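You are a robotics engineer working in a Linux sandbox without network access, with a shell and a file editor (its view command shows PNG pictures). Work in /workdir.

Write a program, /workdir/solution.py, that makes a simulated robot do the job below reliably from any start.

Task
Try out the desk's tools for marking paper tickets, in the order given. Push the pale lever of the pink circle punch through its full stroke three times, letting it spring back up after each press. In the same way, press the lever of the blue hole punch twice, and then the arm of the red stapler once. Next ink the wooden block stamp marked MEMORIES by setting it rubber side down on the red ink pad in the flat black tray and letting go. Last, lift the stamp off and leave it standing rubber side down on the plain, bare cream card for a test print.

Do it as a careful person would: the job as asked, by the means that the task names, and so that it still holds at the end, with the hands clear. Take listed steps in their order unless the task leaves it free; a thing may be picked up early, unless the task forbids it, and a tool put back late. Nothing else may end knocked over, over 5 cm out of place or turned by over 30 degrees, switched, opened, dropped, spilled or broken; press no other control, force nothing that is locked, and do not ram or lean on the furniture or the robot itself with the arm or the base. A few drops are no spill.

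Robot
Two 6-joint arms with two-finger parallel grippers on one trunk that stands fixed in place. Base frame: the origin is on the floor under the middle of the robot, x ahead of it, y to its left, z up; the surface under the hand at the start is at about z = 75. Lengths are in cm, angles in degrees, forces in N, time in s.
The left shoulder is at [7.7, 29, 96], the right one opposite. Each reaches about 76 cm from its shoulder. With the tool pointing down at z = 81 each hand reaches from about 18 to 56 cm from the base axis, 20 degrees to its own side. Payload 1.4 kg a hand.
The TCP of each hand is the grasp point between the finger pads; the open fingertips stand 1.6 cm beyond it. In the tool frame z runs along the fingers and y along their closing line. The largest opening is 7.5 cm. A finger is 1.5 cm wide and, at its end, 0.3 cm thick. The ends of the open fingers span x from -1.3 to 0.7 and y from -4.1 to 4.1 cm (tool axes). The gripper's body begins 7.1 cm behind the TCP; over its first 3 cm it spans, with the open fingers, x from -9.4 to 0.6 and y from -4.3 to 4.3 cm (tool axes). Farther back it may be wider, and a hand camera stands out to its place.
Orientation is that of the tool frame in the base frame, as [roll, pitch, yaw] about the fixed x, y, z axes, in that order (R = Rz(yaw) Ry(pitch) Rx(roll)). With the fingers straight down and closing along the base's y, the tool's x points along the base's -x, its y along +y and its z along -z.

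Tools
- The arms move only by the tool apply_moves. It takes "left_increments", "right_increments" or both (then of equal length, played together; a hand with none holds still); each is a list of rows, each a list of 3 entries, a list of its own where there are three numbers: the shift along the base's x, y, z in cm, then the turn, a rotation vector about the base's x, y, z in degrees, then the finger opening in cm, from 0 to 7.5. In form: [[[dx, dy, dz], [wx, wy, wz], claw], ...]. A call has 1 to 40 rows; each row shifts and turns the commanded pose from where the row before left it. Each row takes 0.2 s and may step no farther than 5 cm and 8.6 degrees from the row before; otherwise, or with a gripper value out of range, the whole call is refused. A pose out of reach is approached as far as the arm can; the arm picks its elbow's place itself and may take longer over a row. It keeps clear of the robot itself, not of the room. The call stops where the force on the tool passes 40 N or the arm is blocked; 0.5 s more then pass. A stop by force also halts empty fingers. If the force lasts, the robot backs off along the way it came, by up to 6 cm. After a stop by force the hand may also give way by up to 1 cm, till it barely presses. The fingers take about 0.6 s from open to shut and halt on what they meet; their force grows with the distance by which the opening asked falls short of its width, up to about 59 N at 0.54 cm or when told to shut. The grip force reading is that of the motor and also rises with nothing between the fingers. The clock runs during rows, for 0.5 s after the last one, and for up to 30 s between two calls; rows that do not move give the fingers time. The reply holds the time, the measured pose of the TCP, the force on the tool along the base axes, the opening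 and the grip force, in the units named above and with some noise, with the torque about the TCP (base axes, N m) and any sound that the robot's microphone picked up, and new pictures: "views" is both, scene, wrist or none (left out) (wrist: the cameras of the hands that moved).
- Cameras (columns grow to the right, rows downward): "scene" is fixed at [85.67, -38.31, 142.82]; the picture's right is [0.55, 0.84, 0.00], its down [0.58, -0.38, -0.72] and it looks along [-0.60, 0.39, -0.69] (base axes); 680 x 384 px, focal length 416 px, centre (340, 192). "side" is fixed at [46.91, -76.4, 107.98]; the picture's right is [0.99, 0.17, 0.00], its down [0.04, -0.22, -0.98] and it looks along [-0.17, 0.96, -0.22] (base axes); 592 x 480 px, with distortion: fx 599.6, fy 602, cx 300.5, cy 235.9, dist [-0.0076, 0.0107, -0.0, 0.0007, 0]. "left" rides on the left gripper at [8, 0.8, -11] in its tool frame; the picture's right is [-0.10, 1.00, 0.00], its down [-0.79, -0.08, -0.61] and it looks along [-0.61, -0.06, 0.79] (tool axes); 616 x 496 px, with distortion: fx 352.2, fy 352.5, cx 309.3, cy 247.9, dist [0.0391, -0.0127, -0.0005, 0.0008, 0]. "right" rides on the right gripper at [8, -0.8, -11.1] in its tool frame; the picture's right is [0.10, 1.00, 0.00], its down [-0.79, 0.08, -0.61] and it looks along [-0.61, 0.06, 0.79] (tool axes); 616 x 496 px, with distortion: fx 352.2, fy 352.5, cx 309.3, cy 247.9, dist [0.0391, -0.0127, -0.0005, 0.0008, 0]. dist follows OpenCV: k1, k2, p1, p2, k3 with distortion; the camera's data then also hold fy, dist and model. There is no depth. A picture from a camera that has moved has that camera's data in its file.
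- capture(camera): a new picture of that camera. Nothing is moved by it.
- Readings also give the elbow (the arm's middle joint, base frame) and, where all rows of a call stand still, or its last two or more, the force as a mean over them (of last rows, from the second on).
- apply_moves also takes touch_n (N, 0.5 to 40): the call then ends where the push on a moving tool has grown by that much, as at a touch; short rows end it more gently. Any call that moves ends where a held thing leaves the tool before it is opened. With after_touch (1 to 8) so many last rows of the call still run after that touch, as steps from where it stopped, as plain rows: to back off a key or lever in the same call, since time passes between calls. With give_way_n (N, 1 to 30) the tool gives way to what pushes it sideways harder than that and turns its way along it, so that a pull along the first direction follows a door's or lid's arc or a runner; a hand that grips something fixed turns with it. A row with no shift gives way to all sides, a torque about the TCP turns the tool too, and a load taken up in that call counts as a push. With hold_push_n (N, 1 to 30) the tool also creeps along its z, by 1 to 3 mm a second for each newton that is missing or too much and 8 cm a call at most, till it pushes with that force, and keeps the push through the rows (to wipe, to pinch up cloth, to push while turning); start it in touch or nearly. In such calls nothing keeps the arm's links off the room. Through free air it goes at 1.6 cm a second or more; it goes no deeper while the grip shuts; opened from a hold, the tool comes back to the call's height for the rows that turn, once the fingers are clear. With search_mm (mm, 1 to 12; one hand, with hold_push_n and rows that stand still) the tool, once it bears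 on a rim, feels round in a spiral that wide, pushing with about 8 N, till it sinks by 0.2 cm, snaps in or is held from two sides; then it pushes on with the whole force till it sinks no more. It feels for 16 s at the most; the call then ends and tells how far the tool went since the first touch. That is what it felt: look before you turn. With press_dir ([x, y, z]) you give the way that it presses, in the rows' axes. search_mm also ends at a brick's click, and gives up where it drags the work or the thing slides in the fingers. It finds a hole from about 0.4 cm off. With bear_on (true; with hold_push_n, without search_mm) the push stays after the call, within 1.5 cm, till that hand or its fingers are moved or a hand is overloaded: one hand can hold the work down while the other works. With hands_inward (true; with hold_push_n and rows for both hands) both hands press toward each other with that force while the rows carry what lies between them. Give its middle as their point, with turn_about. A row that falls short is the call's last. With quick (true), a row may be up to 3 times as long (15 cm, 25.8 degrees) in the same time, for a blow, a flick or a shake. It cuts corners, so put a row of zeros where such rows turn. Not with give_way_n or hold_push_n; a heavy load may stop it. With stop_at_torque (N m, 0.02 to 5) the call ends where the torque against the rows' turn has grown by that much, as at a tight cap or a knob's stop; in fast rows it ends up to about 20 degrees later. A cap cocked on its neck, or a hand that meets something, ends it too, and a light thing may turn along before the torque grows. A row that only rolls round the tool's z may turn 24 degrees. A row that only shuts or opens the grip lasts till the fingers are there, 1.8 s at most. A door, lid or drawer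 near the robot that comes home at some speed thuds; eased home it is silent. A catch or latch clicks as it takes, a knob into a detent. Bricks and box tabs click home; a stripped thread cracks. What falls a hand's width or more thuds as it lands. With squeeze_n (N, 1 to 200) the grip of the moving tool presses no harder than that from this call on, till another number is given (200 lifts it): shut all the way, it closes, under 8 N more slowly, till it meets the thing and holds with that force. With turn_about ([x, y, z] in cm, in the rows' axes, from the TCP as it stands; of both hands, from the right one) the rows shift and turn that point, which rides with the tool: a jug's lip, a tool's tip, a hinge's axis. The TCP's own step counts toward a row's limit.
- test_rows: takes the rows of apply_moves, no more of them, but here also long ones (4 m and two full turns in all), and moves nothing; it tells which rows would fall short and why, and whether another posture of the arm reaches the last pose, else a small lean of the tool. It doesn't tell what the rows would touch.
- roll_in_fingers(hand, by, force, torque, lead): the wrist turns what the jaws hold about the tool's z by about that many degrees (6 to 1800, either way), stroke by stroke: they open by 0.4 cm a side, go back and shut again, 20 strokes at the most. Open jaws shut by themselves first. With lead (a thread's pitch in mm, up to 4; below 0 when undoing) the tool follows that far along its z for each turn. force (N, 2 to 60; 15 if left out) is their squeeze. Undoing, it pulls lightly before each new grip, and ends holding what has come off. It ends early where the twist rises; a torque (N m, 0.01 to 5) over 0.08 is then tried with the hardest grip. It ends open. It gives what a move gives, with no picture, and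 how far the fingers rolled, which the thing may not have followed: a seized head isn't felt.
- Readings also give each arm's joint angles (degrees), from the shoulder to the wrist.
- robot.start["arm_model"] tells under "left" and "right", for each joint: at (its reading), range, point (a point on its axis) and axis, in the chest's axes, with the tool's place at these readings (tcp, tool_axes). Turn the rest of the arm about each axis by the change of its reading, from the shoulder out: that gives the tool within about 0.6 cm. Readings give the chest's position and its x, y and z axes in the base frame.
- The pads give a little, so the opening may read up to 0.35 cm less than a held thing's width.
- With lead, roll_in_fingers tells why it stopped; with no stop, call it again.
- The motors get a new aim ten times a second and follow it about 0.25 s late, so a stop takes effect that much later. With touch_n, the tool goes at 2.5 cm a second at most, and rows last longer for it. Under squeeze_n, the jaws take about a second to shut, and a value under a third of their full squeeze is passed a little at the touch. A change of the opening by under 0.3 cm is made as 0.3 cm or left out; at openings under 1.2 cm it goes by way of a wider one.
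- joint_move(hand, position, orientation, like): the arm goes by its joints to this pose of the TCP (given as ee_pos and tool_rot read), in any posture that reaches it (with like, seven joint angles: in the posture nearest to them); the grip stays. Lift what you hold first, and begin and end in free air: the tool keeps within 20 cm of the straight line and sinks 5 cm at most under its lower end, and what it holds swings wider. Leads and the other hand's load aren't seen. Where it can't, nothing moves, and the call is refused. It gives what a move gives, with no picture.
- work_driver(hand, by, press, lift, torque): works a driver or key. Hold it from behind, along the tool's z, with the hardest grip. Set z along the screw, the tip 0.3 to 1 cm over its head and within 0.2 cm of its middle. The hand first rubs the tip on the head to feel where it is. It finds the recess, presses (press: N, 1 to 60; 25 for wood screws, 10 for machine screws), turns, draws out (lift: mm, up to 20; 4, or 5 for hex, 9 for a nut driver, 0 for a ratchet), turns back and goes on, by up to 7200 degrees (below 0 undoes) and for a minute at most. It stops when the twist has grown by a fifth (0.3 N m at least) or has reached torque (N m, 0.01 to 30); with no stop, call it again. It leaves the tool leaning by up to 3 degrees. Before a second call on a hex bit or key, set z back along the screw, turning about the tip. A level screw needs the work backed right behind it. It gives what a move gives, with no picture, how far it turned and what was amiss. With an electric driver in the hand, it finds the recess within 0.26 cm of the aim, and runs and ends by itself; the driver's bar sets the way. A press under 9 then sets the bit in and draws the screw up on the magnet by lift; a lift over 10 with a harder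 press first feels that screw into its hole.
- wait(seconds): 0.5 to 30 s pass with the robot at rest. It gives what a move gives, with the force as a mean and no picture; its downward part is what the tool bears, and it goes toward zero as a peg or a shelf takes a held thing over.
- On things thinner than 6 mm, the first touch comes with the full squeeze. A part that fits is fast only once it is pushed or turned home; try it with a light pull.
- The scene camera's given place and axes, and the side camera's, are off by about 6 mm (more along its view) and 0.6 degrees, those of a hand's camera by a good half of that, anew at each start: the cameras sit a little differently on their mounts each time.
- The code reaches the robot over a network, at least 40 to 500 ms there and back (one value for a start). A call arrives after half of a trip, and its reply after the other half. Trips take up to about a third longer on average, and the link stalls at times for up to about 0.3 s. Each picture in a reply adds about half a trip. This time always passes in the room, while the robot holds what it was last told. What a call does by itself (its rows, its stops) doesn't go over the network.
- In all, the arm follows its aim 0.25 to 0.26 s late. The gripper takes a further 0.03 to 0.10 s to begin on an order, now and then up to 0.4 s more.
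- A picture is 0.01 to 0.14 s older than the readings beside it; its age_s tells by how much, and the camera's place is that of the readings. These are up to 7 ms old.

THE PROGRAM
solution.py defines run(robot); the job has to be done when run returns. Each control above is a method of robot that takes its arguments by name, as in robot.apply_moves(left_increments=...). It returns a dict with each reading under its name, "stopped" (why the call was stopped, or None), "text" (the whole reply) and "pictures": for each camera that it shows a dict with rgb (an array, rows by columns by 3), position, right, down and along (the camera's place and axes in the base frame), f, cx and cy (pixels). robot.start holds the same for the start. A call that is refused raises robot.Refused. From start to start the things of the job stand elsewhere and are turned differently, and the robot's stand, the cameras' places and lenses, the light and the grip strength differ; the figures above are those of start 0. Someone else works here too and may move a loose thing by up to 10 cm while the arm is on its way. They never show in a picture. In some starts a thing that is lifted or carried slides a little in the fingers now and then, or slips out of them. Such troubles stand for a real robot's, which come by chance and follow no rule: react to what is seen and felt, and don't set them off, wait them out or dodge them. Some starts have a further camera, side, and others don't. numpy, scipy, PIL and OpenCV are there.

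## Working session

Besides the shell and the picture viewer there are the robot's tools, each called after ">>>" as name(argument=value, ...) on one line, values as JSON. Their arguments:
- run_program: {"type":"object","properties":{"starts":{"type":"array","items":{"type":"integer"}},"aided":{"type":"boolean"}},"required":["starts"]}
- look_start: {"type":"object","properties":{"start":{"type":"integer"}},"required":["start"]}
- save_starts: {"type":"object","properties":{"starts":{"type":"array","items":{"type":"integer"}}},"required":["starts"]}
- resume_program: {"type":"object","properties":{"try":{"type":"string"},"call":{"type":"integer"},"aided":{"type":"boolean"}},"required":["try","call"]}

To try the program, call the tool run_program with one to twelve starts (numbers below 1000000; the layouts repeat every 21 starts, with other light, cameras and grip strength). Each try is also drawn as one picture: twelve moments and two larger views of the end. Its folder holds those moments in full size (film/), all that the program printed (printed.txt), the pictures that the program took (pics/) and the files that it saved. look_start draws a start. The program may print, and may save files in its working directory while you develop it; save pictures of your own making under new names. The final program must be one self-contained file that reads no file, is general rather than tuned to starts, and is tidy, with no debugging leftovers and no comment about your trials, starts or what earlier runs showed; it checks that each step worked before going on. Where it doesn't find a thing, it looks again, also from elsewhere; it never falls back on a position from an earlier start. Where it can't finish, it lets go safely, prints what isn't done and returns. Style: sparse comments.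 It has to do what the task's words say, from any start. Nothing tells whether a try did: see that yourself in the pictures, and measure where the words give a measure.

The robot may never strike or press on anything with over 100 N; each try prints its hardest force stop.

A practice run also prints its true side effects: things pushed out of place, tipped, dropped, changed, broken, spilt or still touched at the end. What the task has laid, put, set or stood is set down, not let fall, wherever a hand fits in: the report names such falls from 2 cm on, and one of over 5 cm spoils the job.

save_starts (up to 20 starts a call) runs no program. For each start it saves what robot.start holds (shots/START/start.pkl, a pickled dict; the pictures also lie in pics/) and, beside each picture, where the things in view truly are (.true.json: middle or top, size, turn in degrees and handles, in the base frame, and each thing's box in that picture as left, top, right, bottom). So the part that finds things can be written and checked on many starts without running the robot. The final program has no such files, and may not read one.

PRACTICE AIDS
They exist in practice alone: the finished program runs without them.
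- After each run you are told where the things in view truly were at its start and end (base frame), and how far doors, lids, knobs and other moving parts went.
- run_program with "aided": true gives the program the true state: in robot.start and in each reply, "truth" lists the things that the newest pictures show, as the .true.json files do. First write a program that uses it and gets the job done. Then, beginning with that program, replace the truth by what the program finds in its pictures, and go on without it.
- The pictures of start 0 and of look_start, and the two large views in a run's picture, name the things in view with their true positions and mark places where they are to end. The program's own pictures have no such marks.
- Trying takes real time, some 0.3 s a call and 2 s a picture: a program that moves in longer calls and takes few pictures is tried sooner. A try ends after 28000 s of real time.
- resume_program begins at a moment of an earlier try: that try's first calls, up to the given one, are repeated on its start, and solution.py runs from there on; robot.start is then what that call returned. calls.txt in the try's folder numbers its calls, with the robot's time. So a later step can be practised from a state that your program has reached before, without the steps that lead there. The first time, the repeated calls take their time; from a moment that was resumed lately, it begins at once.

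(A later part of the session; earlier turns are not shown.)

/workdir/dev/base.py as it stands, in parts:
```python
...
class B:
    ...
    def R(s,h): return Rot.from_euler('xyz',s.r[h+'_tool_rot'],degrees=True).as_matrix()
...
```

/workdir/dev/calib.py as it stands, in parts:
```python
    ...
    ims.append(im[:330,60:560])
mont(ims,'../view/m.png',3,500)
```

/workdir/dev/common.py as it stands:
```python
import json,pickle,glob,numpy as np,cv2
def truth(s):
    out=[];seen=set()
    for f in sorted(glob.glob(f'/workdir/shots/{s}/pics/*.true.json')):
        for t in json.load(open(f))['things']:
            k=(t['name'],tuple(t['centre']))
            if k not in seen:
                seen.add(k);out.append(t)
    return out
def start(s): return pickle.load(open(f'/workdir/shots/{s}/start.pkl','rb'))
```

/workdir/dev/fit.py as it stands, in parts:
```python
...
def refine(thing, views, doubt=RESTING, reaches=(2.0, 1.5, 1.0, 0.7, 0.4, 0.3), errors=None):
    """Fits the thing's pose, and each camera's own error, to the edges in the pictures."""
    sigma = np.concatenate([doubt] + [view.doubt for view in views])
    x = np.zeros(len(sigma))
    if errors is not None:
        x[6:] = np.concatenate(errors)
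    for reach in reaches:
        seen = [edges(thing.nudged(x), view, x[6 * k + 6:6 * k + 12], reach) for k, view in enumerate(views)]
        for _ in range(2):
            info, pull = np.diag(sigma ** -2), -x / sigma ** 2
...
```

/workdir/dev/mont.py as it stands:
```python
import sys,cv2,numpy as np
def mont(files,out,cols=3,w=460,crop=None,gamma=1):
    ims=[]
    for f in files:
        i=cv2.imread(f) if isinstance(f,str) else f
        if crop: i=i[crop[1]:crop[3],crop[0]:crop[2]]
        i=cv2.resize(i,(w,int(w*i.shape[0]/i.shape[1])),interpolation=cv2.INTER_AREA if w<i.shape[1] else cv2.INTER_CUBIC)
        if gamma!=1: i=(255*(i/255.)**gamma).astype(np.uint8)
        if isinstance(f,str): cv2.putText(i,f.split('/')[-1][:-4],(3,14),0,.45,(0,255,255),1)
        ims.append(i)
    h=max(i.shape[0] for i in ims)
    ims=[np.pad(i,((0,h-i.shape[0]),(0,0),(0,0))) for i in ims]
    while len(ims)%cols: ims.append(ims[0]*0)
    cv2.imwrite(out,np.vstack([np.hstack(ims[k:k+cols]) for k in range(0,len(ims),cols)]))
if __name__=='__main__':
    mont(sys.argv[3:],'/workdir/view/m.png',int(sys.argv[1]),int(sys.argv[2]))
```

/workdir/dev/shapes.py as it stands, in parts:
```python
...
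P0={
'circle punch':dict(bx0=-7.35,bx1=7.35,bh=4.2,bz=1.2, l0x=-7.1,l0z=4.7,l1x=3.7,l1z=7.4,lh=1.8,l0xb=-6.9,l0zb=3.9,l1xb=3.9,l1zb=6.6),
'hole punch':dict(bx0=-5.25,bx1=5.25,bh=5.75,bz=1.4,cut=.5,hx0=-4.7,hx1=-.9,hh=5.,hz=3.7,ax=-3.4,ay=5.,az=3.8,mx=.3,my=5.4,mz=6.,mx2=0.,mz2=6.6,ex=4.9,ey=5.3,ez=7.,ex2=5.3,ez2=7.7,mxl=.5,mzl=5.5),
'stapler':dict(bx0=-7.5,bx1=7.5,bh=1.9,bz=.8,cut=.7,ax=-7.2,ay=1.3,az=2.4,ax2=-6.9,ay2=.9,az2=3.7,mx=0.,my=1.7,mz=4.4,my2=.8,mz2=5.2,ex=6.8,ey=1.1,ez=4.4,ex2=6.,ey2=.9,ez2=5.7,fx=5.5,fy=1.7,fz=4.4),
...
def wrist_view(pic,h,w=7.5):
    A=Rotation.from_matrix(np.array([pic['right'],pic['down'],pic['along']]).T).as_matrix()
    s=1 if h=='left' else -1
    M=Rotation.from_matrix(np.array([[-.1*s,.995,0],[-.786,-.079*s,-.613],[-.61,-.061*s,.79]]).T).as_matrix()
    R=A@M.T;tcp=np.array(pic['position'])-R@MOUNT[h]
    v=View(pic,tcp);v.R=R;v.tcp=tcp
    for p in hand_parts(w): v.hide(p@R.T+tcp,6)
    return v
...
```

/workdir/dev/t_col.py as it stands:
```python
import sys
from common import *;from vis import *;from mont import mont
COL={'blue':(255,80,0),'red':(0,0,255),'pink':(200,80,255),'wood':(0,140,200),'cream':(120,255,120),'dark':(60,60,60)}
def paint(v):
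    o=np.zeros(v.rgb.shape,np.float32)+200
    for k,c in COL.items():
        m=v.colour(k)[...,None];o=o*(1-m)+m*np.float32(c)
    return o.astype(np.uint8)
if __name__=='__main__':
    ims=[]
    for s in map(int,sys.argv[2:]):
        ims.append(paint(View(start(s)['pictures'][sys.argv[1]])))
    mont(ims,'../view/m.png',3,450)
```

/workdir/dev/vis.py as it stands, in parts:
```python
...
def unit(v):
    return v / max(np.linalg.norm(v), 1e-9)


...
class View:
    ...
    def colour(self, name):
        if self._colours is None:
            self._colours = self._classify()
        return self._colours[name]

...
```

View /workdir/view/m.png

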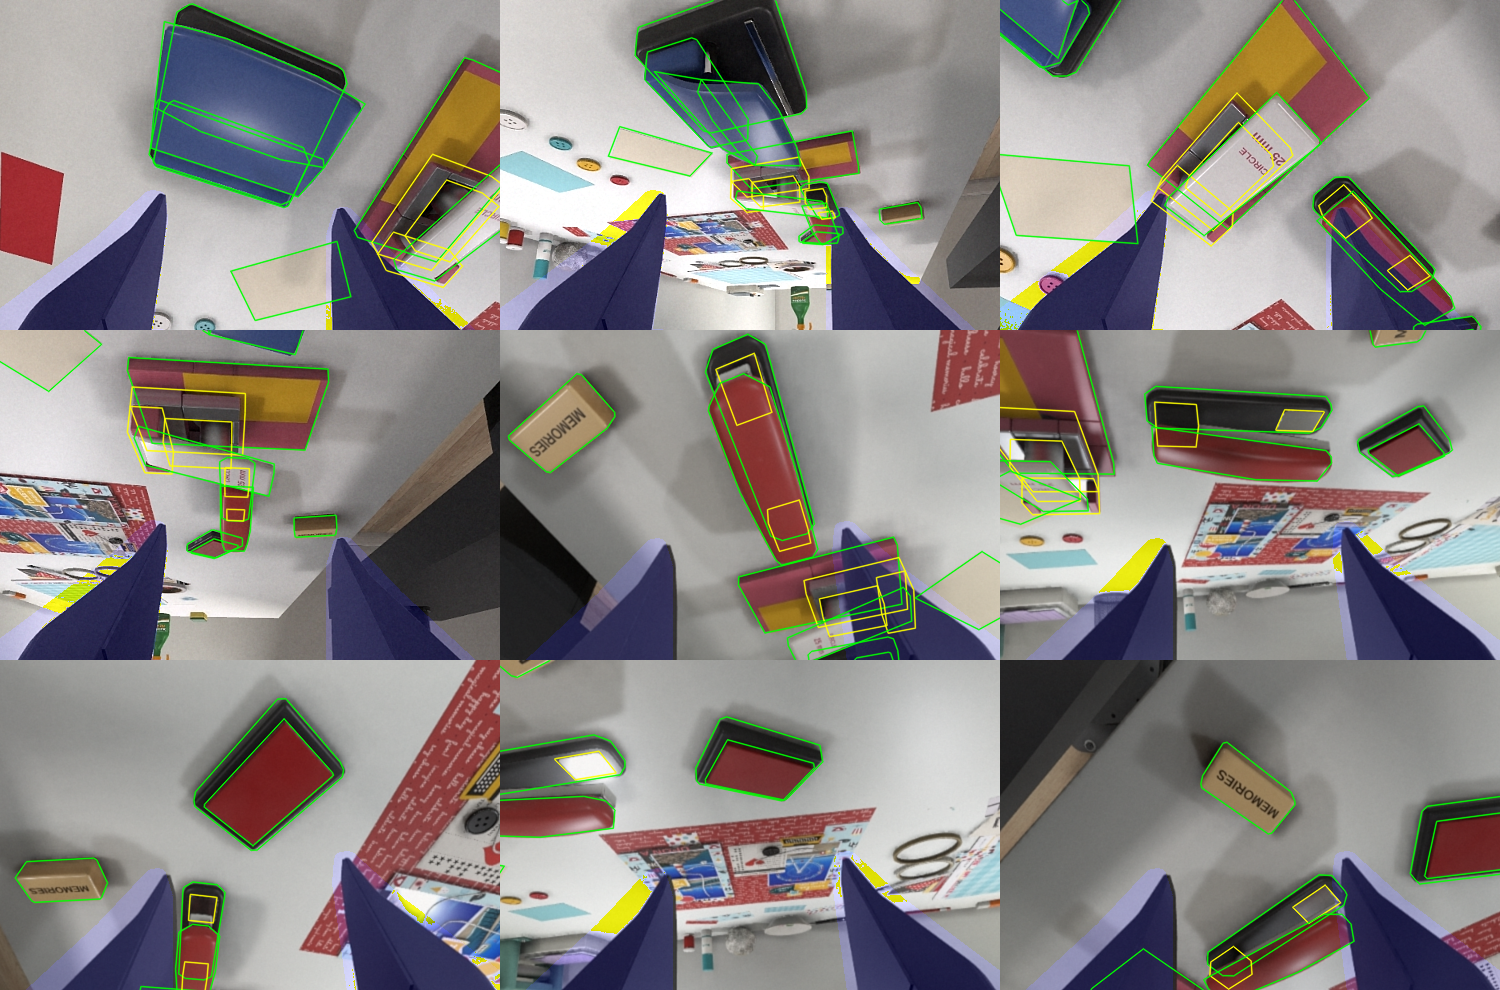

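```bash
cd /workdir/dev; cat > fing.py <<'E'
from common import *;from shapes import *;from mont import mont
np.set_printoptions(precision=2,suppress=True,linewidth=200)
ims=[]
for h in ('left','right'):
    A=[];tips=[]
    for s in range(40):
        v=wrist_view(start(s)['pictures'][h],h);d=v.colour('dark');A.append(d)
    m=np.mean(A,0);ims.append((255*np.repeat(m[...,None],3,2)).astype(np.uint8))
    b=(np.median(A,0)>.5).astype(np.uint8);n,l=cv2.connectedComponents(b);b=(l==l[470,300])
    def onplane(u,w,x):
        K=np.array([[v.focal[0],0,v.centre[0]],[0,v.focal[1],v.centre[1]],[0,0,1]])
        q=cv2.undistortPoints(np.float32([[[u,w]]]),K,np.r_[v.radial,0,0])[0,0];d=v.R.T@v.axes@np.r_[q,1];c=MOUNT[h]
        return c,d
    for side,cols in ((-1,slice(0,312)),(1,slice(312,616))):
        bb=b.copy();bb[:,:cols.start]=0;bb[:,cols.stop:]=0
        top=np.nonzero(bb.any(1))[0][0]
        for r in [top+1,top+4]+list(range(top+15,top+200,22)):
            xs=np.nonzero(bb[r])[0];o,i=(xs[0]-.5,xs[-1]+.5) if side<0 else (xs[-1]+.5,xs[0]-.5)
            c,d=onplane(o,r,0);po=c+d*(.5-c[0])/d[0]
            c,d=onplane(i,r,0);pi=c+d*(side*3.75-c[1])/d[1]
            if h=='left' or r<top+5: print(h,side,r,(o,i),'outer(x=.5)',po,'inner(y=3.75)',pi)
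# robot beam corners from the scene camera of start 7 and 2
def ray(s,u,w):
    v=View(start(s)['pictures']['scene']);return v.place,v.axes@np.r_[(np.array([u,w])-v.centre)/v.focal,1]
def tri(*o):
    A=0;b=0
    for s,u,w in o:
        c,d=ray(s,u,w);d=unit(d);M=np.eye(3)-np.outer(d,d);A=A+M;b=b+M@c
    return np.linalg.solve(A,b)
print('beam front left top',tri((7,527,142),(6,513,217),(2,556,204)),'front left bottom',tri((7,523,161),(6,514,236),(2,546,224)),'front right top',tri((7,143,142),(0,112,198),(6,268,92)))
mont(ims,'../view/m.png',2,500)
E
python3 fing.py
```

```text
left -1 215 (np.float64(209.5), np.float64(218.5)) outer(x=.5) [ 0.5  -4.14  1.49] inner(y=3.75) [ 0.49 -3.75  1.45]
left -1 218 (np.float64(207.5), np.float64(219.5)) outer(x=.5) [ 0.5  -4.17  1.27] inner(y=3.75) [ 0.33 -3.75  1.46]
left -1 229 (np.float64(199.5), np.float64(223.5)) outer(x=.5) [ 0.5  -4.31  0.49] inner(y=3.75) [-0.28 -3.75  1.53]
left -1 251 (np.float64(183.5), np.float64(224.5)) outer(x=.5) [ 0.5  -4.56 -0.88] inner(y=3.75) [-0.97 -3.75  0.87]
left -1 273 (np.float64(160.5), np.float64(224.5)) outer(x=.5) [ 0.5  -5.02 -2.02] inner(y=3.75) [-1.55 -3.75  0.11]
left -1 295 (np.float64(137.5), np.float64(223.5)) outer(x=.5) [ 0.5  -5.43 -3.01] inner(y=3.75) [-2.03 -3.75 -0.71]
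left -1 317 (np.float64(114.5), np.float64(223.5)) outer(x=.5) [ 0.5  -5.78 -3.89] inner(y=3.75) [-2.57 -3.75 -1.41]
left -1 339 (np.float64(91.5), np.float64(221.5)) outer(x=.5) [ 0.5  -6.08 -4.65] inner(y=3.75) [-2.91 -3.75 -2.24]
left -1 361 (np.float64(68.5), np.float64(221.5)) outer(x=.5) [ 0.5  -6.36 -5.34] inner(y=3.75) [-3.43 -3.75 -2.87]
left -1 383 (np.float64(54.5), np.float64(220.5)) outer(x=.5) [ 0.5  -6.36 -5.97] inner(y=3.75) [-3.82 -3.75 -3.55]
left -1 405 (np.float64(70.5), np.float64(220.5)) outer(x=.5) [ 0.5  -5.6  -6.59] inner(y=3.75) [-4.31 -3.75 -4.14]
left 1 199 (np.float64(408.5), np.float64(403.5)) outer(x=.5) [0.5  4.04 1.39] inner(y=3.75) [0.76 3.75 1.  ]
left 1 202 (np.float64(411.5), np.float64(401.5)) outer(x=.5) [0.5  4.11 1.15] inner(y=3.75) [0.45 3.75 1.29]
left 1 213 (np.float64(421.5), np.float64(398.5)) outer(x=.5) [0.5  4.29 0.31] inner(y=3.75) [-0.31  3.75  1.68]
left 1 235 (np.float64(439.5), np.float64(400.5)) outer(x=.5) [ 0.5   4.53 -1.14] inner(y=3.75) [-1.01  3.75  1.06]
left 1 257 (np.float64(468.5), np.float64(403.5)) outer(x=.5) [ 0.5   5.06 -2.4 ] inner(y=3.75) [-1.58  3.75  0.3 ]
left 1 279 (np.float64(497.5), np.float64(405.5)) outer(x=.5) [ 0.5   5.5  -3.45] inner(y=3.75) [-2.27  3.75 -0.29]
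left 1 301 (np.float64(527.5), np.float64(409.5)) outer(x=.5) [ 0.5   5.9  -4.35] inner(y=3.75) [-2.68  3.75 -1.15]
left 1 323 (np.float64(550.5), np.float64(412.5)) outer(x=.5) [ 0.5   6.08 -5.11] inner(y=3.75) [-3.2   3.75 -1.83]
left 1 345 (np.float64(567.5), np.float64(416.5)) outer(x=.5) [ 0.5   6.11 -5.77] inner(y=3.75) [-3.56  3.75 -2.59]
left 1 367 (np.float64(582.5), np.float64(416.5)) outer(x=.5) [ 0.5   6.1  -6.35] inner(y=3.75) [-4.52  3.75 -2.9 ]
left 1 389 (np.float64(591.5), np.float64(317.5)) outer(x=.5) [ 0.5   5.98 -6.86] inner(y=3.75) [ 47.23   3.75 -34.16]
right -1 199 (np.float64(208.5), np.float64(217.5)) outer(x=.5) [ 0.5  -4.1   1.28] inner(y=3.75) [ 0.53 -3.75  1.29]
right -1 202 (np.float64(206.5), np.float64(220.5)) outer(x=.5) [ 0.5  -4.13  1.04] inner(y=3.75) [ 0.11 -3.75  1.78]
right 1 216 (np.float64(408.5), np.float64(401.5)) outer(x=.5) [0.5  4.09 1.31] inner(y=3.75) [0.56 3.75 1.16]
right 1 219 (np.float64(410.5), np.float64(399.5)) outer(x=.5) [0.5  4.13 1.08] inner(y=3.75) [0.34 3.75 1.28]
beam front left top [16.03 42.34 85.31] front left bottom [16.33 43.05 79.87] front right top [ 15.08 -43.79  85.39]
```

View /workdir/view/m.png

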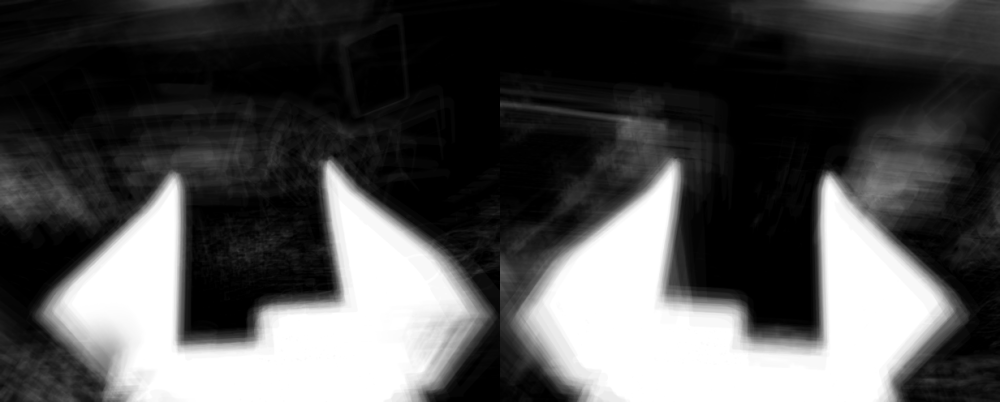

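```bash
mkdir -p /workdir/src; cd /workdir/src; cat > a_vision.py <<'E'
"""Tries out the desk's punches and stapler, then inks the stamp and stands it on the card.

The fixed cameras tell roughly where things are. Before each touch the hand's camera fits a
model of the thing to its picture, which tells where the hand truly is beside it.
Lengths are in cm and forces in N; a pose is a place and a matrix of axes in the base frame.
"""
import itertools

import cv2
import numpy as np
from scipy.spatial.transform import Rotation

DESK = 75.0
UP = np.array([0.0, 0.0, 1.0])
WIDE = 7.5


class Stuck(Exception):
    """The job cannot go on."""


# Geometry

def turn(rotvec):
    return Rotation.from_rotvec(rotvec).as_matrix()


def rotvec_of(matrix):
    return Rotation.from_matrix(matrix).as_rotvec()


def yawed(degrees):
    return turn(np.multiply.outer(np.radians(degrees), UP))


def pointing(heading, tilt):
    """Tool axes with the fingers leaning from straight down toward a heading, closing level."""
    lean = turn(np.multiply.outer(np.radians(tilt), [0.0, -1.0, 0.0]))
    return yawed(heading) @ lean @ np.diag([-1.0, 1.0, -1.0])


def heading_of(vector):
    return np.degrees(np.arctan2(vector[..., 1], vector[..., 0]))


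def wrapped(degrees, period=360):
    return (degrees + period / 2) % period - period / 2


def ramp(x, zero, one):
    return np.clip((x - zero) / (one - zero), 0, 1)


def combinations(*choices):
    return np.array(list(itertools.product(*choices)), float).T


def mirrored(*points):
    return np.unique([(x, side * y, z) for x, y, z in points for side in (-1.0, 1.0)], axis=0)


def block(x0, x1, half, z0, z1, cut=0.0):
    """A box that is symmetric in y, with its upright edges cut off."""
    plan = [(x0, half - cut), (x0 + cut, half), (x1 - cut, half), (x1, half - cut)]
    return mirrored(*[(x, y, z) for x, y in plan for z in (z0, z1)])


# Models

class Shape:
    """Convex parts from the bottom up, each with its colour (None where it may look any way).

    patch is the middle, length and width of what shows of the main colour from above.
    """

    def __init__(self, name, colour, patch, parts, period=360):
        self.name, self.colour, self.patch, self.parts, self.period = name, colour, patch, parts, period
        self.boxes = [(points.min(0), points.max(0)) for _, points in parts]
        self.points = np.vstack([points for _, points in parts])


# The levers' free ends lie toward +x.
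CIRCLE_PUNCH = Shape("circle punch", "pink", ((0.5, 0, 1.2), 14.0, 8.4), [
    ("pink", block(-7.33, 7.3, 4.15, 0, 1.15)),
    (None, block(-7.35, 1.2, 2.7, 1.2, 2.9)),
    (None, block(-7.35, -5.0, 2.7, 2.9, 5.1)),
    (None, block(-5.0, 0.2, 1.6, 2.9, 5.0)),
    ("pale", mirrored((-7.1, 1.8, 4.9), (-6.9, 1.8, 3.9), (3.45, 1.8, 7.4), (3.55, 1.8, 6.6))),
])
HOLE_PUNCH = Shape("hole punch", "blue", ((0.3, 0, 5.5), 9.0, 10.8), [
    ("dark", block(-5.15, 5.23, 5.7, 0, 1.6, 0.6)),
    ("blue", block(-4.3, -0.3, 5.05, 1.6, 3.65, 0.25)),
    ("blue", mirrored((-3.1, 5.4, 3.8), (0.3, 5.3, 6.15), (0, 2.5, 6.4), (0.55, 5.3, 5.3))),
    ("blue", mirrored((0.3, 5.3, 6.15), (0, 2.5, 6.4), (0.55, 5.3, 5.3), (4.55, 5.45, 6.8),
                      (4.85, 2.5, 6.7), (4.3, 2.5, 7.2))),
])
STAPLER = Shape("stapler", "red", ((0, 0, 4.7), 14.0, 3.8), [
    ("dark", block(-7.45, 7.43, 1.9, 0, 0.6, 0.8)),
    (None, block(3.2, 6.6, 1.2, 0.6, 0.8)),
    (None, block(-6.8, -3.8, 1.3, 0.6, 2.8)),
    ("red", mirrored((-7.15, 1.7, 3.15), (-6.95, 1.25, 4.1), (0.7, 1.85, 4.9), (0.7, 0.9, 5.7),
                     (6.8, 0.7, 4.55), (6.3, 1.35, 5.6), (5.85, 1.7, 4.7))),
])
INK_PAD = Shape("ink pad", "red", ((0, 0, 1.55), 7.7, 4.9), [
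    ("dark", block(-4.45, 4.45, 3.1, 0, 1.2, 0.3)),
    ("red", block(-3.82, 3.82, 2.4, 1.2, 1.6)),
], 180)
STAMP = Shape("stamp", "wood", ((0, 0, 1.7), 6.3, 3.6), [
    (None, block(-2.7, 2.7, 1.2, 0, 0.3)),
    ("wood", np.vstack([block(-3.0, 3.0, 1.5, 0.35, 2.15, 0.2), block(-2.75, 2.75, 1.25, 2.4, 2.4)])),
], 180)
CARD = Shape("card", "cream", ((0, 0, 0), 10.5, 7.4), [("cream", block(-5.25, 5.25, 3.7, 0, 0))], 180)
THINGS = (CIRCLE_PUNCH, HOLE_PUNCH, STAPLER, INK_PAD, STAMP, CARD)

# Cuts through a finger in tool axes: z, how far it reaches toward -x, and its thickness.
FINGER = [(1.55, -0.3, 0.33), (0.2, -1.5, 0.56), (-1.0, -2.35, 0.8), (-4.3, -4.4, 2.17), (-6.0, -7.5, 2.65)]


def hand_shape(opening):
    parts = []
    for side in (-1, 1):
        cuts = [[(x, side * (opening / 2 + y), z) for x, y in ((0.5, 0), (0.5, thick), (far, 0), (far, 0.2))]
                for z, far, thick in FINGER]
        parts += [("dark", np.vstack(cuts[:3])), ("dark", np.vstack(cuts[2:4])), (None, np.vstack(cuts[3:]))]
    parts.append((None, block(-9.4, 0.7, max(opening / 2 + 2.6, 4.6), -10.0, -5.7)))
    return Shape("hand", "dark", None, parts)


# Vision

def sample(image, uv):
    uv = np.asarray(uv, np.float32)
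    return cv2.remap(image, uv[..., 0], uv[..., 1], cv2.INTER_LINEAR, borderValue=0)


def camera_pose(picture):
    axes = np.array([picture["right"], picture["down"], picture["along"]], float).T
    return np.array(picture["position"], float), Rotation.from_matrix(axes).as_matrix()


class View:
    """A picture whose camera may truly be turned about a pivot and shifted: its error."""

    def __init__(self, picture, pose=None, pivot=None, doubt=(0.008, 0.5)):
        self.rgb = np.asarray(picture["rgb"])
        self.size = np.array(self.rgb.shape[1::-1])
        self.place, self.axes = pose or camera_pose(picture)
        self.pivot = self.place if pivot is None else pivot
        self.doubt = np.repeat(doubt, 3)
        self.focal = np.array([picture["f"], picture.get("fy", picture["f"])])
        self.centre = np.array([picture["cx"], picture["cy"]])
        self.radial = np.array(picture.get("dist", (0, 0)), float)[:2]
        self.free = np.ones(self.rgb.shape[:2], np.uint8)
        self.colours = None

    def project(self, points, error=None):
        if error is not None:
            points = (points - self.pivot - error[3:]) @ turn(error[:3]) + self.pivot
        local = (points - self.place) @ self.axes
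        xy = np.clip(local[..., :2] / np.maximum(local[..., 2:], 0.2), -20, 20)
        r2 = np.minimum((xy ** 2).sum(-1, keepdims=True), 1.5)
        return xy * (1 + self.radial[0] * r2 + self.radial[1] * r2 ** 2) * self.focal + self.centre

    def scale(self, place):
        return self.focal[0] / np.linalg.norm(place - self.place)

    def hide(self, points, margin=4):
        hull = cv2.convexHull(np.round(self.project(points)).astype(np.int32))
        cv2.fillConvexPoly(self.free, hull, 0)
        cv2.polylines(self.free, [hull], True, 0, 2 * margin)

    def colour(self, name):
        if self.colours is None:
            self.colours = self._classify(*self._balanced())
        return self.colours[name]

    def _balanced(self):
        """Log colour ratios and log brightness, measured against the white desk."""
        log = np.log(cv2.GaussianBlur(self.rgb.astype(np.float32), (0, 0), 0.8) + 4)
        chroma, light = log[..., [0, 2]] - log[..., [1]], log.max(-1)
        desk = combinations(np.arange(24, 75, 0.7), np.arange(-45, 55, 0.7), [DESK]).T
        uv = np.round(self.project(desk)).astype(int)
        uv = uv[((uv >= 0) & (uv < self.size)).all(1)]
        uv = uv[self.free[uv[:, 1], uv[:, 0]] > 0]
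        if len(uv) < 100:
            uv = np.mgrid[0:self.size[0]:8, 0:self.size[1]:8].reshape(2, -1).T
        c, bright = cv2.blur(chroma, (5, 5))[uv[:, 1], uv[:, 0]], light[uv[:, 1], uv[:, 0]]
        plain = (bright > np.percentile(bright, 75) - 0.5) & (np.abs(c).max(1) < 0.25)
        if plain.sum() > 20:
            c, bright, uv = c[plain], bright[plain], uv[plain]
        basis = np.c_[np.ones(len(uv)), uv / self.size - 0.5]
        cast = np.r_[[np.median(c, 0)], np.zeros((2, 2))]
        for width in (0.04, 0.03, 0.02, 0.02):
            w = np.exp(-((c - basis @ cast) ** 2).sum(1) / (2 * width ** 2)) + 1e-6
            cast = np.linalg.solve(basis.T * w @ basis + np.diag([0, 0.005, 0.005]) * w.sum(), basis.T * w @ c)
        cols, rows = np.meshgrid(*(np.arange(n) / n - 0.5 for n in self.size))
        chroma -= cast[0] + cols[..., None] * cast[1] + rows[..., None] * cast[2]
        return chroma, light - np.median(bright)

    @staticmethod
    def _classify(chroma, light):
        u, v = chroma[..., 0], chroma[..., 1]
        hue, strength = np.degrees(np.arctan2(v, u)), np.hypot(u, v)
        soft = cv2.GaussianBlur(chroma, (0, 0), 1.0)
        tint, off_tint = soft @ np.float32([0.5, -0.87]), np.abs(soft @ np.float32([0.87, 0.5]))
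        lit = ramp(light, -1.7, -1.2)

        def band(middle, half, edge, weak, strong):
            return ramp(np.abs(hue - middle), half + edge, half - edge) * ramp(strength, weak, strong) * lit

        colours = {
            "blue": band(122, 35, 10, 0.12, 0.35),
            "red": band(-3, 12, 4, 0.2, 0.55),
            "pink": np.minimum(band(16, 10, 4, 0.15, 0.45) + band(-75, 15, 5, 0.35, 0.7), 1),
            "wood": band(-58, 19, 6, 0.09, 0.22) * ramp(strength, 0.95, 0.7),
            "cream": ramp(tint, 0.015, 0.075) * ramp(tint, 0.24, 0.16) * ramp(off_tint, 0.07, 0.035)
            * ramp(light, -0.8, -0.5),
            "dark": ramp(light, -0.45, -0.95) * ramp(strength, 0.45, 0.25),
            "pale": ramp(light, -0.95, -0.45) * ramp(strength, 0.3, 0.12),
        }
        return {name: share.astype(np.float32) for name, share in colours.items()}


class Thing:
    """A shape at a pose; its origin is the middle of its underside."""

    def __init__(self, shape, place, axes):
        self.shape, self.place, self.axes = shape, np.array(place, float), axes
        self.score, self.error = 0.0, np.zeros(6)

    @property
    def yaw(self):
        return heading_of(self.axes[:, 0])

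    def at(self, points):
        return np.asarray(points, float) @ self.axes.T + self.place

    def local(self, points):
        return (points - self.place) @ self.axes

    def nudged(self, x):
        return Thing(self.shape, self.at(x[3:6]), self.axes @ turn(x[:3]))

    def distance(self, points):
        local = self.local(points)
        beyond = np.array([np.maximum(low - local, local - high) for low, high in self.shape.boxes])
        return (np.linalg.norm(np.maximum(beyond, 0), axis=-1) + np.minimum(beyond.max(-1), 0)).min(0)

    def drawn(self, view, error):
        """The parts' outlines in the picture, and an image that tells which part shows where."""
        label = np.full(view.free.shape, 255, np.uint8)
        outlines = []
        for k, (_, points) in enumerate(self.shape.parts):
            uv = view.project(self.at(points), error).astype(np.float32)
            ring = cv2.convexHull(uv, returnPoints=False)[:, 0]
            cv2.fillConvexPoly(label, np.round(uv[ring] * 8).astype(np.int32), k, shift=3)
            outlines.append((points[ring], uv[ring]))
        return outlines, label


def running(values):
    return np.pad(np.cumsum(values, 1), ((0, 0), (1, 0)))


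def edges(thing, view, error, span):
    """Rows of: a point on the thing's outline, its normal, the edge found there, its contrast."""
    outlines, label = thing.drawn(view, error)
    names = [name for name, _ in thing.shape.parts]
    depth = int(np.clip(0.35 * view.scale(thing.place), 2, 5))
    steps, offsets = np.arange(-span - depth, span + depth) + 0.5, np.arange(-span, span + 1)
    found = [np.zeros((0, 8))]
    for k, (points, uv) in enumerate(outlines):
        if names[k] is None or len(uv) < 3:
            continue
        along = np.roll(uv, -1, 0) - uv
        lengths = np.linalg.norm(along, axis=1) + 1e-3
        run = np.r_[0, np.cumsum(lengths)]
        marks = np.linspace(0, run[-1], int(np.clip(run[-1] / 3, 12, 120)), endpoint=False)
        i = np.searchsorted(run, marks, "right") - 1
        share = ((marks - run[i]) / lengths[i])[:, None]
        body = points[i] * (1 - share) + np.roll(points, -1, 0)[i] * share
        spot = view.project(thing.at(body), error)
        normal = np.c_[along[i, 1], -along[i, 0]] / lengths[i, None]
        shown = ((spot > 4) & (spot < view.size - 5)).all(1)
        body, spot, normal = body[shown], spot[shown], normal[shown]
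        inner, outer = (label[tuple(np.round(spot + s * normal).astype(int).T[::-1])] for s in (-2, 2))
        for other in np.unique(outer[inner == k]):
            beyond = "desk" if other == 255 else names[other]
            if beyond in (None, names[k]) or k < other < 255 or (names[k], beyond) == ("pale", "desk"):
                continue
            pick = (inner == k) & (outer == other)
            line = spot[pick, None] + steps[:, None] * normal[pick, None]
            profile = sample(view.colour(names[k]), line)
            if beyond != "desk":
                profile = (profile - sample(view.colour(beyond), line)) / 2
            total, blind = running(profile), running(sample(view.free, line) == 0)
            drop = (2 * total[:, depth:-depth] - total[:, :-2 * depth] - total[:, 2 * depth:]) / depth
            drop[blind[:, 2 * depth:] > blind[:, :-2 * depth]] = 0
            best = np.argmax(drop * (1 - 0.4 * (offsets / span) ** 2), 1)
            peak = drop[np.arange(len(best)), best]
            near = np.maximum(drop - 0.6 * peak[:, None], 0) * (np.abs(offsets - offsets[best, None]) <= depth)
            shift = near @ offsets / (near.sum(1) + 1e-9)
            rows = np.c_[body[pick], normal[pick], spot[pick] + shift[:, None] * normal[pick], peak]
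            found.append(rows[peak > 0.25])
    return np.vstack(found)


def match(thing, view, error=None):
    """Up to 1, where the thing is in sight, has its colours and stands out from what is round it."""
    outlines, label = thing.drawn(view, error)
    inside = (label < 255).astype(np.uint8)
    x, y, w, h = cv2.boundingRect(inside)
    if w * h < 20:
        return 0.0
    rim = int(np.clip(0.9 * view.scale(thing.place), 4, 16))
    box = np.s_[max(y - rim, 0):y + h + rim, max(x - rim, 0):x + w + rim]
    label, inside, free = label[box], inside[box], view.free[box] > 0
    gap = cv2.distanceTransform(1 - inside, cv2.DIST_L2, 3)
    ring = (gap > 1.5) & (gap <= rim) & free
    sums = {}
    for k, (name, _) in enumerate(thing.shape.parts):
        if name:
            values = view.colour(name)[box][(label == k) & free]
            sums[name] = sums.get(name, 0) + np.array([values.sum(), len(values)])
    main = thing.shape.colour
    if sums[main][1] < 12 or ring.sum() < 12:
        return 0.0
    weights = np.sqrt([count for _, count in sums.values()])
    means = {name: total / max(count, 1) for name, (total, count) in sums.items()}
    agree = min(weights @ list(means.values()) / weights.sum(), means[main] + 0.1)
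    whole = cv2.contourArea(cv2.convexHull(np.vstack([uv for _, uv in outlines])))
    in_sight = min(1.0, (inside * free).sum() / (0.5 * whole))
    return float((agree - view.colour(main)[box][ring].mean()) * in_sight)


# How far a pose may be off: turns about, and shifts along, the thing's own axes.
RESTING = np.array([1e-4, 1e-4, 1.0, 10.0, 10.0, 1e-3])
GRIPPED = np.array([0.03, 0.3, 0.03, 1.5, 0.1, 1.0])
FIXED = np.full(6, 1e-5)


def refine(thing, view, doubt=RESTING, error=None, reach=2.0):
    """Fits the thing's pose and the camera's error to the edges in the picture."""
    sigma = np.r_[doubt, view.doubt]
    x = np.r_[np.zeros(6), np.zeros(6) if error is None else error]
    for cm in np.geomspace(reach, 0.25, 7):
        span = int(np.clip(cm * view.scale(thing.place), 3, 45))
        found = edges(thing.nudged(x), view, x[6:], span)
        if len(found) < 8:
            break

        def miss(y):
            uv = view.project(thing.nudged(y).at(found[:, :3]), y[6:])
            return ((uv - found[:, 5:7]) * found[:, 3:5]).sum(1)

        slope = np.array([(miss(x + d) - miss(x)) * 1e4 for d in np.eye(12) * 1e-4]).T
        noise = max(1.0, span / 3)
        for _ in range(3):
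            r = miss(x)
            w = found[:, 7] / (noise ** 2 + r ** 2) * min(1.0, 60 / len(found))
            x -= np.linalg.solve(np.diag(sigma ** -2) + slope.T * w @ slope, x / sigma ** 2 + slope.T * w @ r)
    fitted = thing.nudged(x)
    fitted.error = x[6:]
    fitted.score = match(fitted, view, fitted.error) - 0.02 * max(0, ((x[6:] / view.doubt) ** 2).sum() - 12)
    return fitted


def search(shape, view, level=DESK):
    """The best fit of the shape anywhere on the desk in this picture, or None."""
    cell, (middle, length, width) = 0.5, shape.patch
    grid = np.stack(np.meshgrid(np.arange(14, 82, cell), np.arange(-52, 60, cell), [level + middle[2]]), -1)[:, :, 0]
    plan = sample(view.colour(shape.colour) * view.free, view.project(grid))
    dx, dy = np.meshgrid(*[np.arange(-10, 10.1, cell)] * 2)
    response = np.zeros_like(plan)
    for a in np.radians(np.arange(0, 180, 15)):
        out = np.maximum(np.abs(dx * np.cos(a) + dy * np.sin(a)) - length / 2,
                         np.abs(dy * np.cos(a) - dx * np.sin(a)) - width / 2)
        core, ring = out <= 0, (out > 0.7) & (out < 2.5)
        response = np.maximum(response, cv2.filter2D(plan, -1, core / core.sum() - ring / ring.sum()))
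    peaks = np.argwhere((response == cv2.dilate(response, np.ones((11, 11)))) & (response > 0.15))
    guesses = []
    for row, col in sorted(peaks, key=lambda p: -response[tuple(p)])[:6]:
        turned = [Thing(shape, grid[row, col] - axes @ middle, axes)
                  for axes in yawed(np.arange(0, shape.period, 15))]
        marks = np.array([match(guess, view) for guess in turned])
        tops = np.flatnonzero((marks >= np.roll(marks, 1)) & (marks >= np.roll(marks, -1)))
        guesses += [(marks[k], turned[k]) for k in tops]
    fits = [refine(guess, view) for _, guess in sorted(guesses, key=lambda g: -g[0])[:6]]
    return max(fits, key=lambda fit: fit.score, default=None)
E
cd ../dev; cat > lib.py <<'E'
import sys,glob,json,types
from common import *
from mont import mont
src=''.join(open(f).read()+'\n\n' for f in sorted(glob.glob('/workdir/src/[a-y]_*.py')))
exec(compile(src,'/workdir/src/all','exec'),globals())
np.set_printoptions(precision=2,suppress=True,linewidth=200)
NAMES={'circle punch':'circle punch','hole punch':'hole punch','stapler':'stapler','ink pad':'red ink pad','stamp':'rubber stamp','card':'card'}
def true_thing(shape,T):
    t=T[NAMES[shape.name]];yaw=t['yaw']+{'circle punch':-90,'hole punch':-90,'stapler':180}.get(shape.name,0)
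    return Thing(shape,[t['centre'][0],t['centre'][1],t['foot_top_z'][0]],yawed(yaw))
def true_world(s):
    T={t['name']:t for t in truth(s)};return {sh:true_thing(sh,T) for sh in THINGS if NAMES[sh.name] in T}
def overlay(im,thing,view,err=None,col=(0,255,0)):
    for (n,_),(p,uv) in zip(thing.shape.parts,thing.drawn(view,thing.error if err is None else err)[0]):
        cv2.polylines(im,[np.round(uv*8).astype(np.int32)],True,col if n else (0,255,255),1,cv2.LINE_AA,3)
def loadpic(f):
    p=json.load(open(f[:-4]+'.json'));p['rgb']=cv2.imread(f)[:,:,::-1].copy();return p
E
cat > t_search.py <<'E'
from lib import *
import time
from multiprocessing import Pool
cv2.setNumThreads(1)
def one(a):
    s,cam=a;W=true_world(s);v=View(start(s)['pictures'][cam]);out=[]
    for sh in THINGS:
        if sh not in W: continue
        t0=time.time();f=search(sh,v);t=W[sh];tm=refine(t,v)
        out.append((s,cam,sh.name,f.score if f else -1,*( (f.place-t.place)[:2] if f else (99,99)),wrapped(f.yaw-t.yaw,sh.period) if f else 0,tm.score,time.time()-t0,*(f.place[:2] if f else (0,0))))
    return out
if __name__=='__main__':
    cams=sys.argv[1].split(',');S=range(int(sys.argv[2]),int(sys.argv[3]))
    R=sum(Pool(2).map(one,[(s,c) for s in S for c in cams]),[])
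    for cam in cams:
      for sh in THINGS:
        r=[x for x in R if x[2]==sh.name and x[1]==cam];a=np.array([x[3:] for x in r]);d=np.hypot(a[:,1],a[:,2]);ok=(d<3)&(abs(a[:,3])<20)
        print(cam,sh.name,f'ok {ok.sum()}/{len(r)} score',np.percentile(a[ok,0],[0,10,50]),'dist',np.percentile(d[ok],[50,90,100]),'yaw',np.percentile(abs(a[ok,3]),[50,90,100]),'t',a[:,5].mean().round(2))
        for x,o in zip(r,ok):
            if not o and (cam=='scene' or x[3]>.45): print('     BAD',x[0],np.array(x[3:]))
E
time OMP_NUM_THREADS=1 OPENBLAS_NUM_THREADS=1 python3 t_search.py scene,side 0 40
```

```text
scene circle punch ok 38/40 score [0.74 0.82 0.86] dist [1.31 2.46 2.9 ] yaw [0.79 2.69 4.28] t 0.33
     BAD 27 [ 0.87 -2.32  2.82 -3.1   0.86  0.48 45.58  2.82]
     BAD 31 [   0.5     0.28    2.76 -160.16    0.86    0.27   43.18    2.76]
scene hole punch ok 40/40 score [0.37 0.88 0.92] dist [0.94 1.52 2.34] yaw [0.29 0.91 1.18] t 0.38
scene stapler ok 38/40 score [0.75 0.82 0.88] dist [0.92 1.69 2.55] yaw [0.54 1.07 1.76] t 0.32
     BAD 27 [ 0.89 -1.95  2.4   0.54  0.89  0.49 45.05 17.4 ]
     BAD 33 [   0.81   -1.33   -0.06 -178.73    0.79    0.25   35.67   14.94]
scene ink pad ok 38/40 score [0.57 0.72 0.79] dist [1.02 2.16 2.83] yaw [0.42 1.7  2.07] t 0.26
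     BAD 9 [ 0.78 -1.22  2.88 -0.38  0.78  0.28 47.08 26.58]
     BAD 27 [ 0.74 -2.21  4.19  1.8   0.74  0.37 47.29 47.19]
scene stamp ok 38/40 score [0.59 0.71 0.86] dist [1.14 1.92 2.46] yaw [0.99 2.34 5.03] t 0.2
     BAD 7 [  0.59  -9.78 -27.05  75.81   0.5    0.17  15.52 -10.05]
     BAD 27 [ 0.66 -2.05  2.41  0.99  0.66  0.3  28.35 41.41]
scene card ok 40/40 score [0.9  0.92 0.94] dist [1.05 1.77 1.89] yaw [0.52 0.91 1.27] t 0.2
side circle punch ok 34/40 score [0.48 0.72 0.82] dist [1.83 2.51 2.62] yaw [0.42 1.3  2.36] t 0.34
     BAD 3 [ 0.48 -2.82 -2.38 -0.25  0.81  0.27 44.98 -7.38]
     BAD 7 [   0.54   -3.66   -6.18 -103.23    0.8     0.29   34.14  -11.18]
     BAD 19 [   0.52    3.24   -1.44 -179.02    0.81    0.45   46.04   -6.44]
     BAD 20 [   0.6    -0.25   -1.32 -167.09    0.71    0.53   47.55   -6.32]
     BAD 39 [  0.59  -0.05  -3.57  80.35   0.77   0.28  42.85 -13.57]
side hole punch ok 38/40 score [0.67 0.76 0.93] dist [0.63 1.51 2.49] yaw [0.55 1.01 1.42] t 0.38
     BAD 3 [  0.71   1.19  -3.72   1.12   0.71   0.3   50.19 -25.72]
     BAD 26 [  0.66   0.09  -3.77  -0.21   0.66   0.58  49.09 -25.77]
side stapler ok 39/40 score [0.58 0.75 0.85] dist [0.61 1.61 1.99] yaw [0.45 1.06 1.64] t 0.33
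     BAD 30 [ 0.61 -0.23  5.45  0.02  0.61  0.27 46.77 10.45]
side ink pad ok 25/40 score [0.49 0.8  0.88] dist [0.94 2.37 2.93] yaw [0.46 0.73 2.41] t 0.27
     BAD 2 [ 0.75 -2.08  5.19 -0.59  0.75  0.29 44.82 39.39]
     BAD 6 [ 0.72 -3.    5.51  0.76  0.71  0.22 46.5  48.51]
     BAD 8 [ 0.5   1.64  4.72 -0.28  0.5   0.28 46.84 34.02]
     BAD 10 [ 0.8  -0.27  3.36 -0.18  0.8   0.21 47.13 33.36]
     BAD 13 [ 0.72 -2.55  4.64  0.6   0.72  0.34 40.85 39.64]
     BAD 14 [ 0.67 -0.69  3.93 -0.52  0.67  0.38 44.01 27.83]
     BAD 15 [ 0.77 -1.22  4.88 -0.14  0.77  0.36 50.48 30.48]
     BAD 16 [ 0.72 -0.66  3.92  0.98  0.72  0.27 46.94 35.32]
     BAD 17 [ 0.8  -2.77  3.97  0.2   0.8   0.35 38.73 32.87]
     BAD 22 [ 0.82 -1.54  4.72 -0.1   0.82  0.2  38.66 29.82]
     BAD 29 [ 0.76 -1.79  5.54 -0.74  0.76  0.21 43.41 34.84]
     BAD 31 [ 0.8  -2.63  3.69  1.61  0.8   0.36 44.77 33.69]
     BAD 32 [ 0.68 -2.08  3.78  0.3   0.69  0.23 37.52 36.18]
     BAD 34 [ 0.72 -2.24  4.29  0.46  0.72  0.19 41.16 39.29]
side stamp ok 37/40 score [0.63 0.87 0.91] dist [0.93 1.93 2.76] yaw [0.89 2.12 4.54] t 0.21
     BAD 12 [  0.48 -17.89 -24.32 -80.34   0.4    0.17  13.21  -9.32]
     BAD 15 [ 0.91 -1.36  3.78 -1.12  0.9   0.3  35.04 37.08]
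     BAD 30 [ 0.89 -0.43  3.15  1.78  0.89  0.18 41.47 34.15]
side card ok 38/40 score [0.85 0.9  0.94] dist [0.75 1.37 2.73] yaw [0.3  0.74 1.08] t 0.2
     BAD 3 [ 0.88  1.11 -2.81 -0.37  0.88  0.16 63.61 -6.81]
     BAD 20 [ 0.79 -1.64 -4.47 -0.35  0.79  0.26 67.26 -6.47]
real	1m11.680s
user	2m15.759s
sys	0m1.570s
```

```bash
cd /workdir/dev; sed -i 's/pivot=None, doubt=(0.008, 0.5))/pivot=None, doubt=(1e-5, 1e-3))/' ../src/a_vision.py
cat > t_show.py <<'E'
from lib import *
from t_col import COL
def paint(v):
    o=np.zeros(v.rgb.shape,np.float32)+200
    for k,c in COL.items():
        m=v.colour(k)[...,None];o=o*(1-m)+m*np.float32(c)
    return o.astype(np.uint8)
def crop(v,t,fits=(),r=50):
    im=v.rgb[:,:,::-1].copy();raw=im.copy()
    for f in fits:
        if f: overlay(im,f,v)
    u=v.project(t.place+[0,0,2]).astype(int);sl=np.s_[max(u[1]-r,0):u[1]+r,max(u[0]-r,0):u[0]+r]
    return [cv2.resize(x[sl],(200,200),interpolation=cv2.INTER_CUBIC) for x in (im,paint(v))]
if __name__=='__main__':
    ims=[]
    for a in sys.argv[1:]:
        s,cam,k=a.split(':');sh=THINGS[int(k)];v=View(start(int(s))['pictures'][cam]);t=true_world(int(s))[sh];f=search(sh,v)
        print(a,f.score,f.place-t.place,refine(t,v).score);ims+=crop(v,t,[f],30 if sh is STAMP else 55)
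    mont(ims,'../view/m.png',6,200)
E
python3 t_show.py 31:scene:0 33:scene:2 7:scene:4 2:scene:4 12:side:4 2:side:3 19:side:0 20:side:0 36:scene:1
time OMP_NUM_THREADS=1 OPENBLAS_NUM_THREADS=1 python3 t_search.py scene 0 40
```

```text
31:scene:0 0.4932456429387629 [ 0.3   2.97 -0.  ] 0.8421973144596414
33:scene:2 0.8115878949957724 [-1.56  0.39  0.  ] 0.7769760102926343
7:scene:4 0.5936243071114246 [ -9.75 -27.05  -0.  ] 0.493597737065068
2:scene:4 0.5988555712926336 [ 0.34 -0.26  0.  ] 0.5988555712926336
12:side:4 0.45503557284673046 [-17.3  -23.13  -0.  ] 0.40372140964936276
2:side:3 0.7197724309065334 [-1.    1.73 -0.  ] 0.7188809002393317
19:side:0 0.5114273476553635 [ 3.29 -1.3   0.  ] 0.8117184223327107
20:side:0 0.5958791016019824 [-0.73 -1.27 -0.  ] 0.6749379799486033
36:scene:1 0.9098153612716013 [ 0.86 -0.13  0.  ] 0.9098153612716013
scene circle punch ok 39/40 score [0.73 0.79 0.85] dist [0.84 1.72 2.38] yaw [0.66 2.52 4.34] t 0.35
     BAD 31 [   0.49    0.3     2.97 -160.56    0.84    0.16   43.2     2.97]
scene hole punch ok 40/40 score [0.37 0.87 0.91] dist [0.93 1.73 2.36] yaw [0.35 0.98 1.39] t 0.41
scene stapler ok 39/40 score [0.75 0.81 0.87] dist [1.04 1.82 2.49] yaw [0.55 1.1  1.95] t 0.34
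     BAD 33 [   0.81   -1.56    0.39 -178.73    0.78    0.29   35.44   15.39]
scene ink pad ok 40/40 score [0.58 0.71 0.77] dist [1.12 2.14 2.59] yaw [0.55 1.7  2.93] t 0.27
scene stamp ok 39/40 score [0.6  0.7  0.85] dist [1.16 2.43 2.95] yaw [1.01 2.4  5.62] t 0.22
     BAD 7 [  0.59  -9.75 -27.05  75.84   0.49   0.27  15.55 -10.05]
scene card ok 40/40 score [0.86 0.9  0.94] dist [1.02 1.55 2.19] yaw [0.51 0.99 1.26] t 0.22
real	0m39.902s
user	1m12.120s
sys	0m0.833s
```

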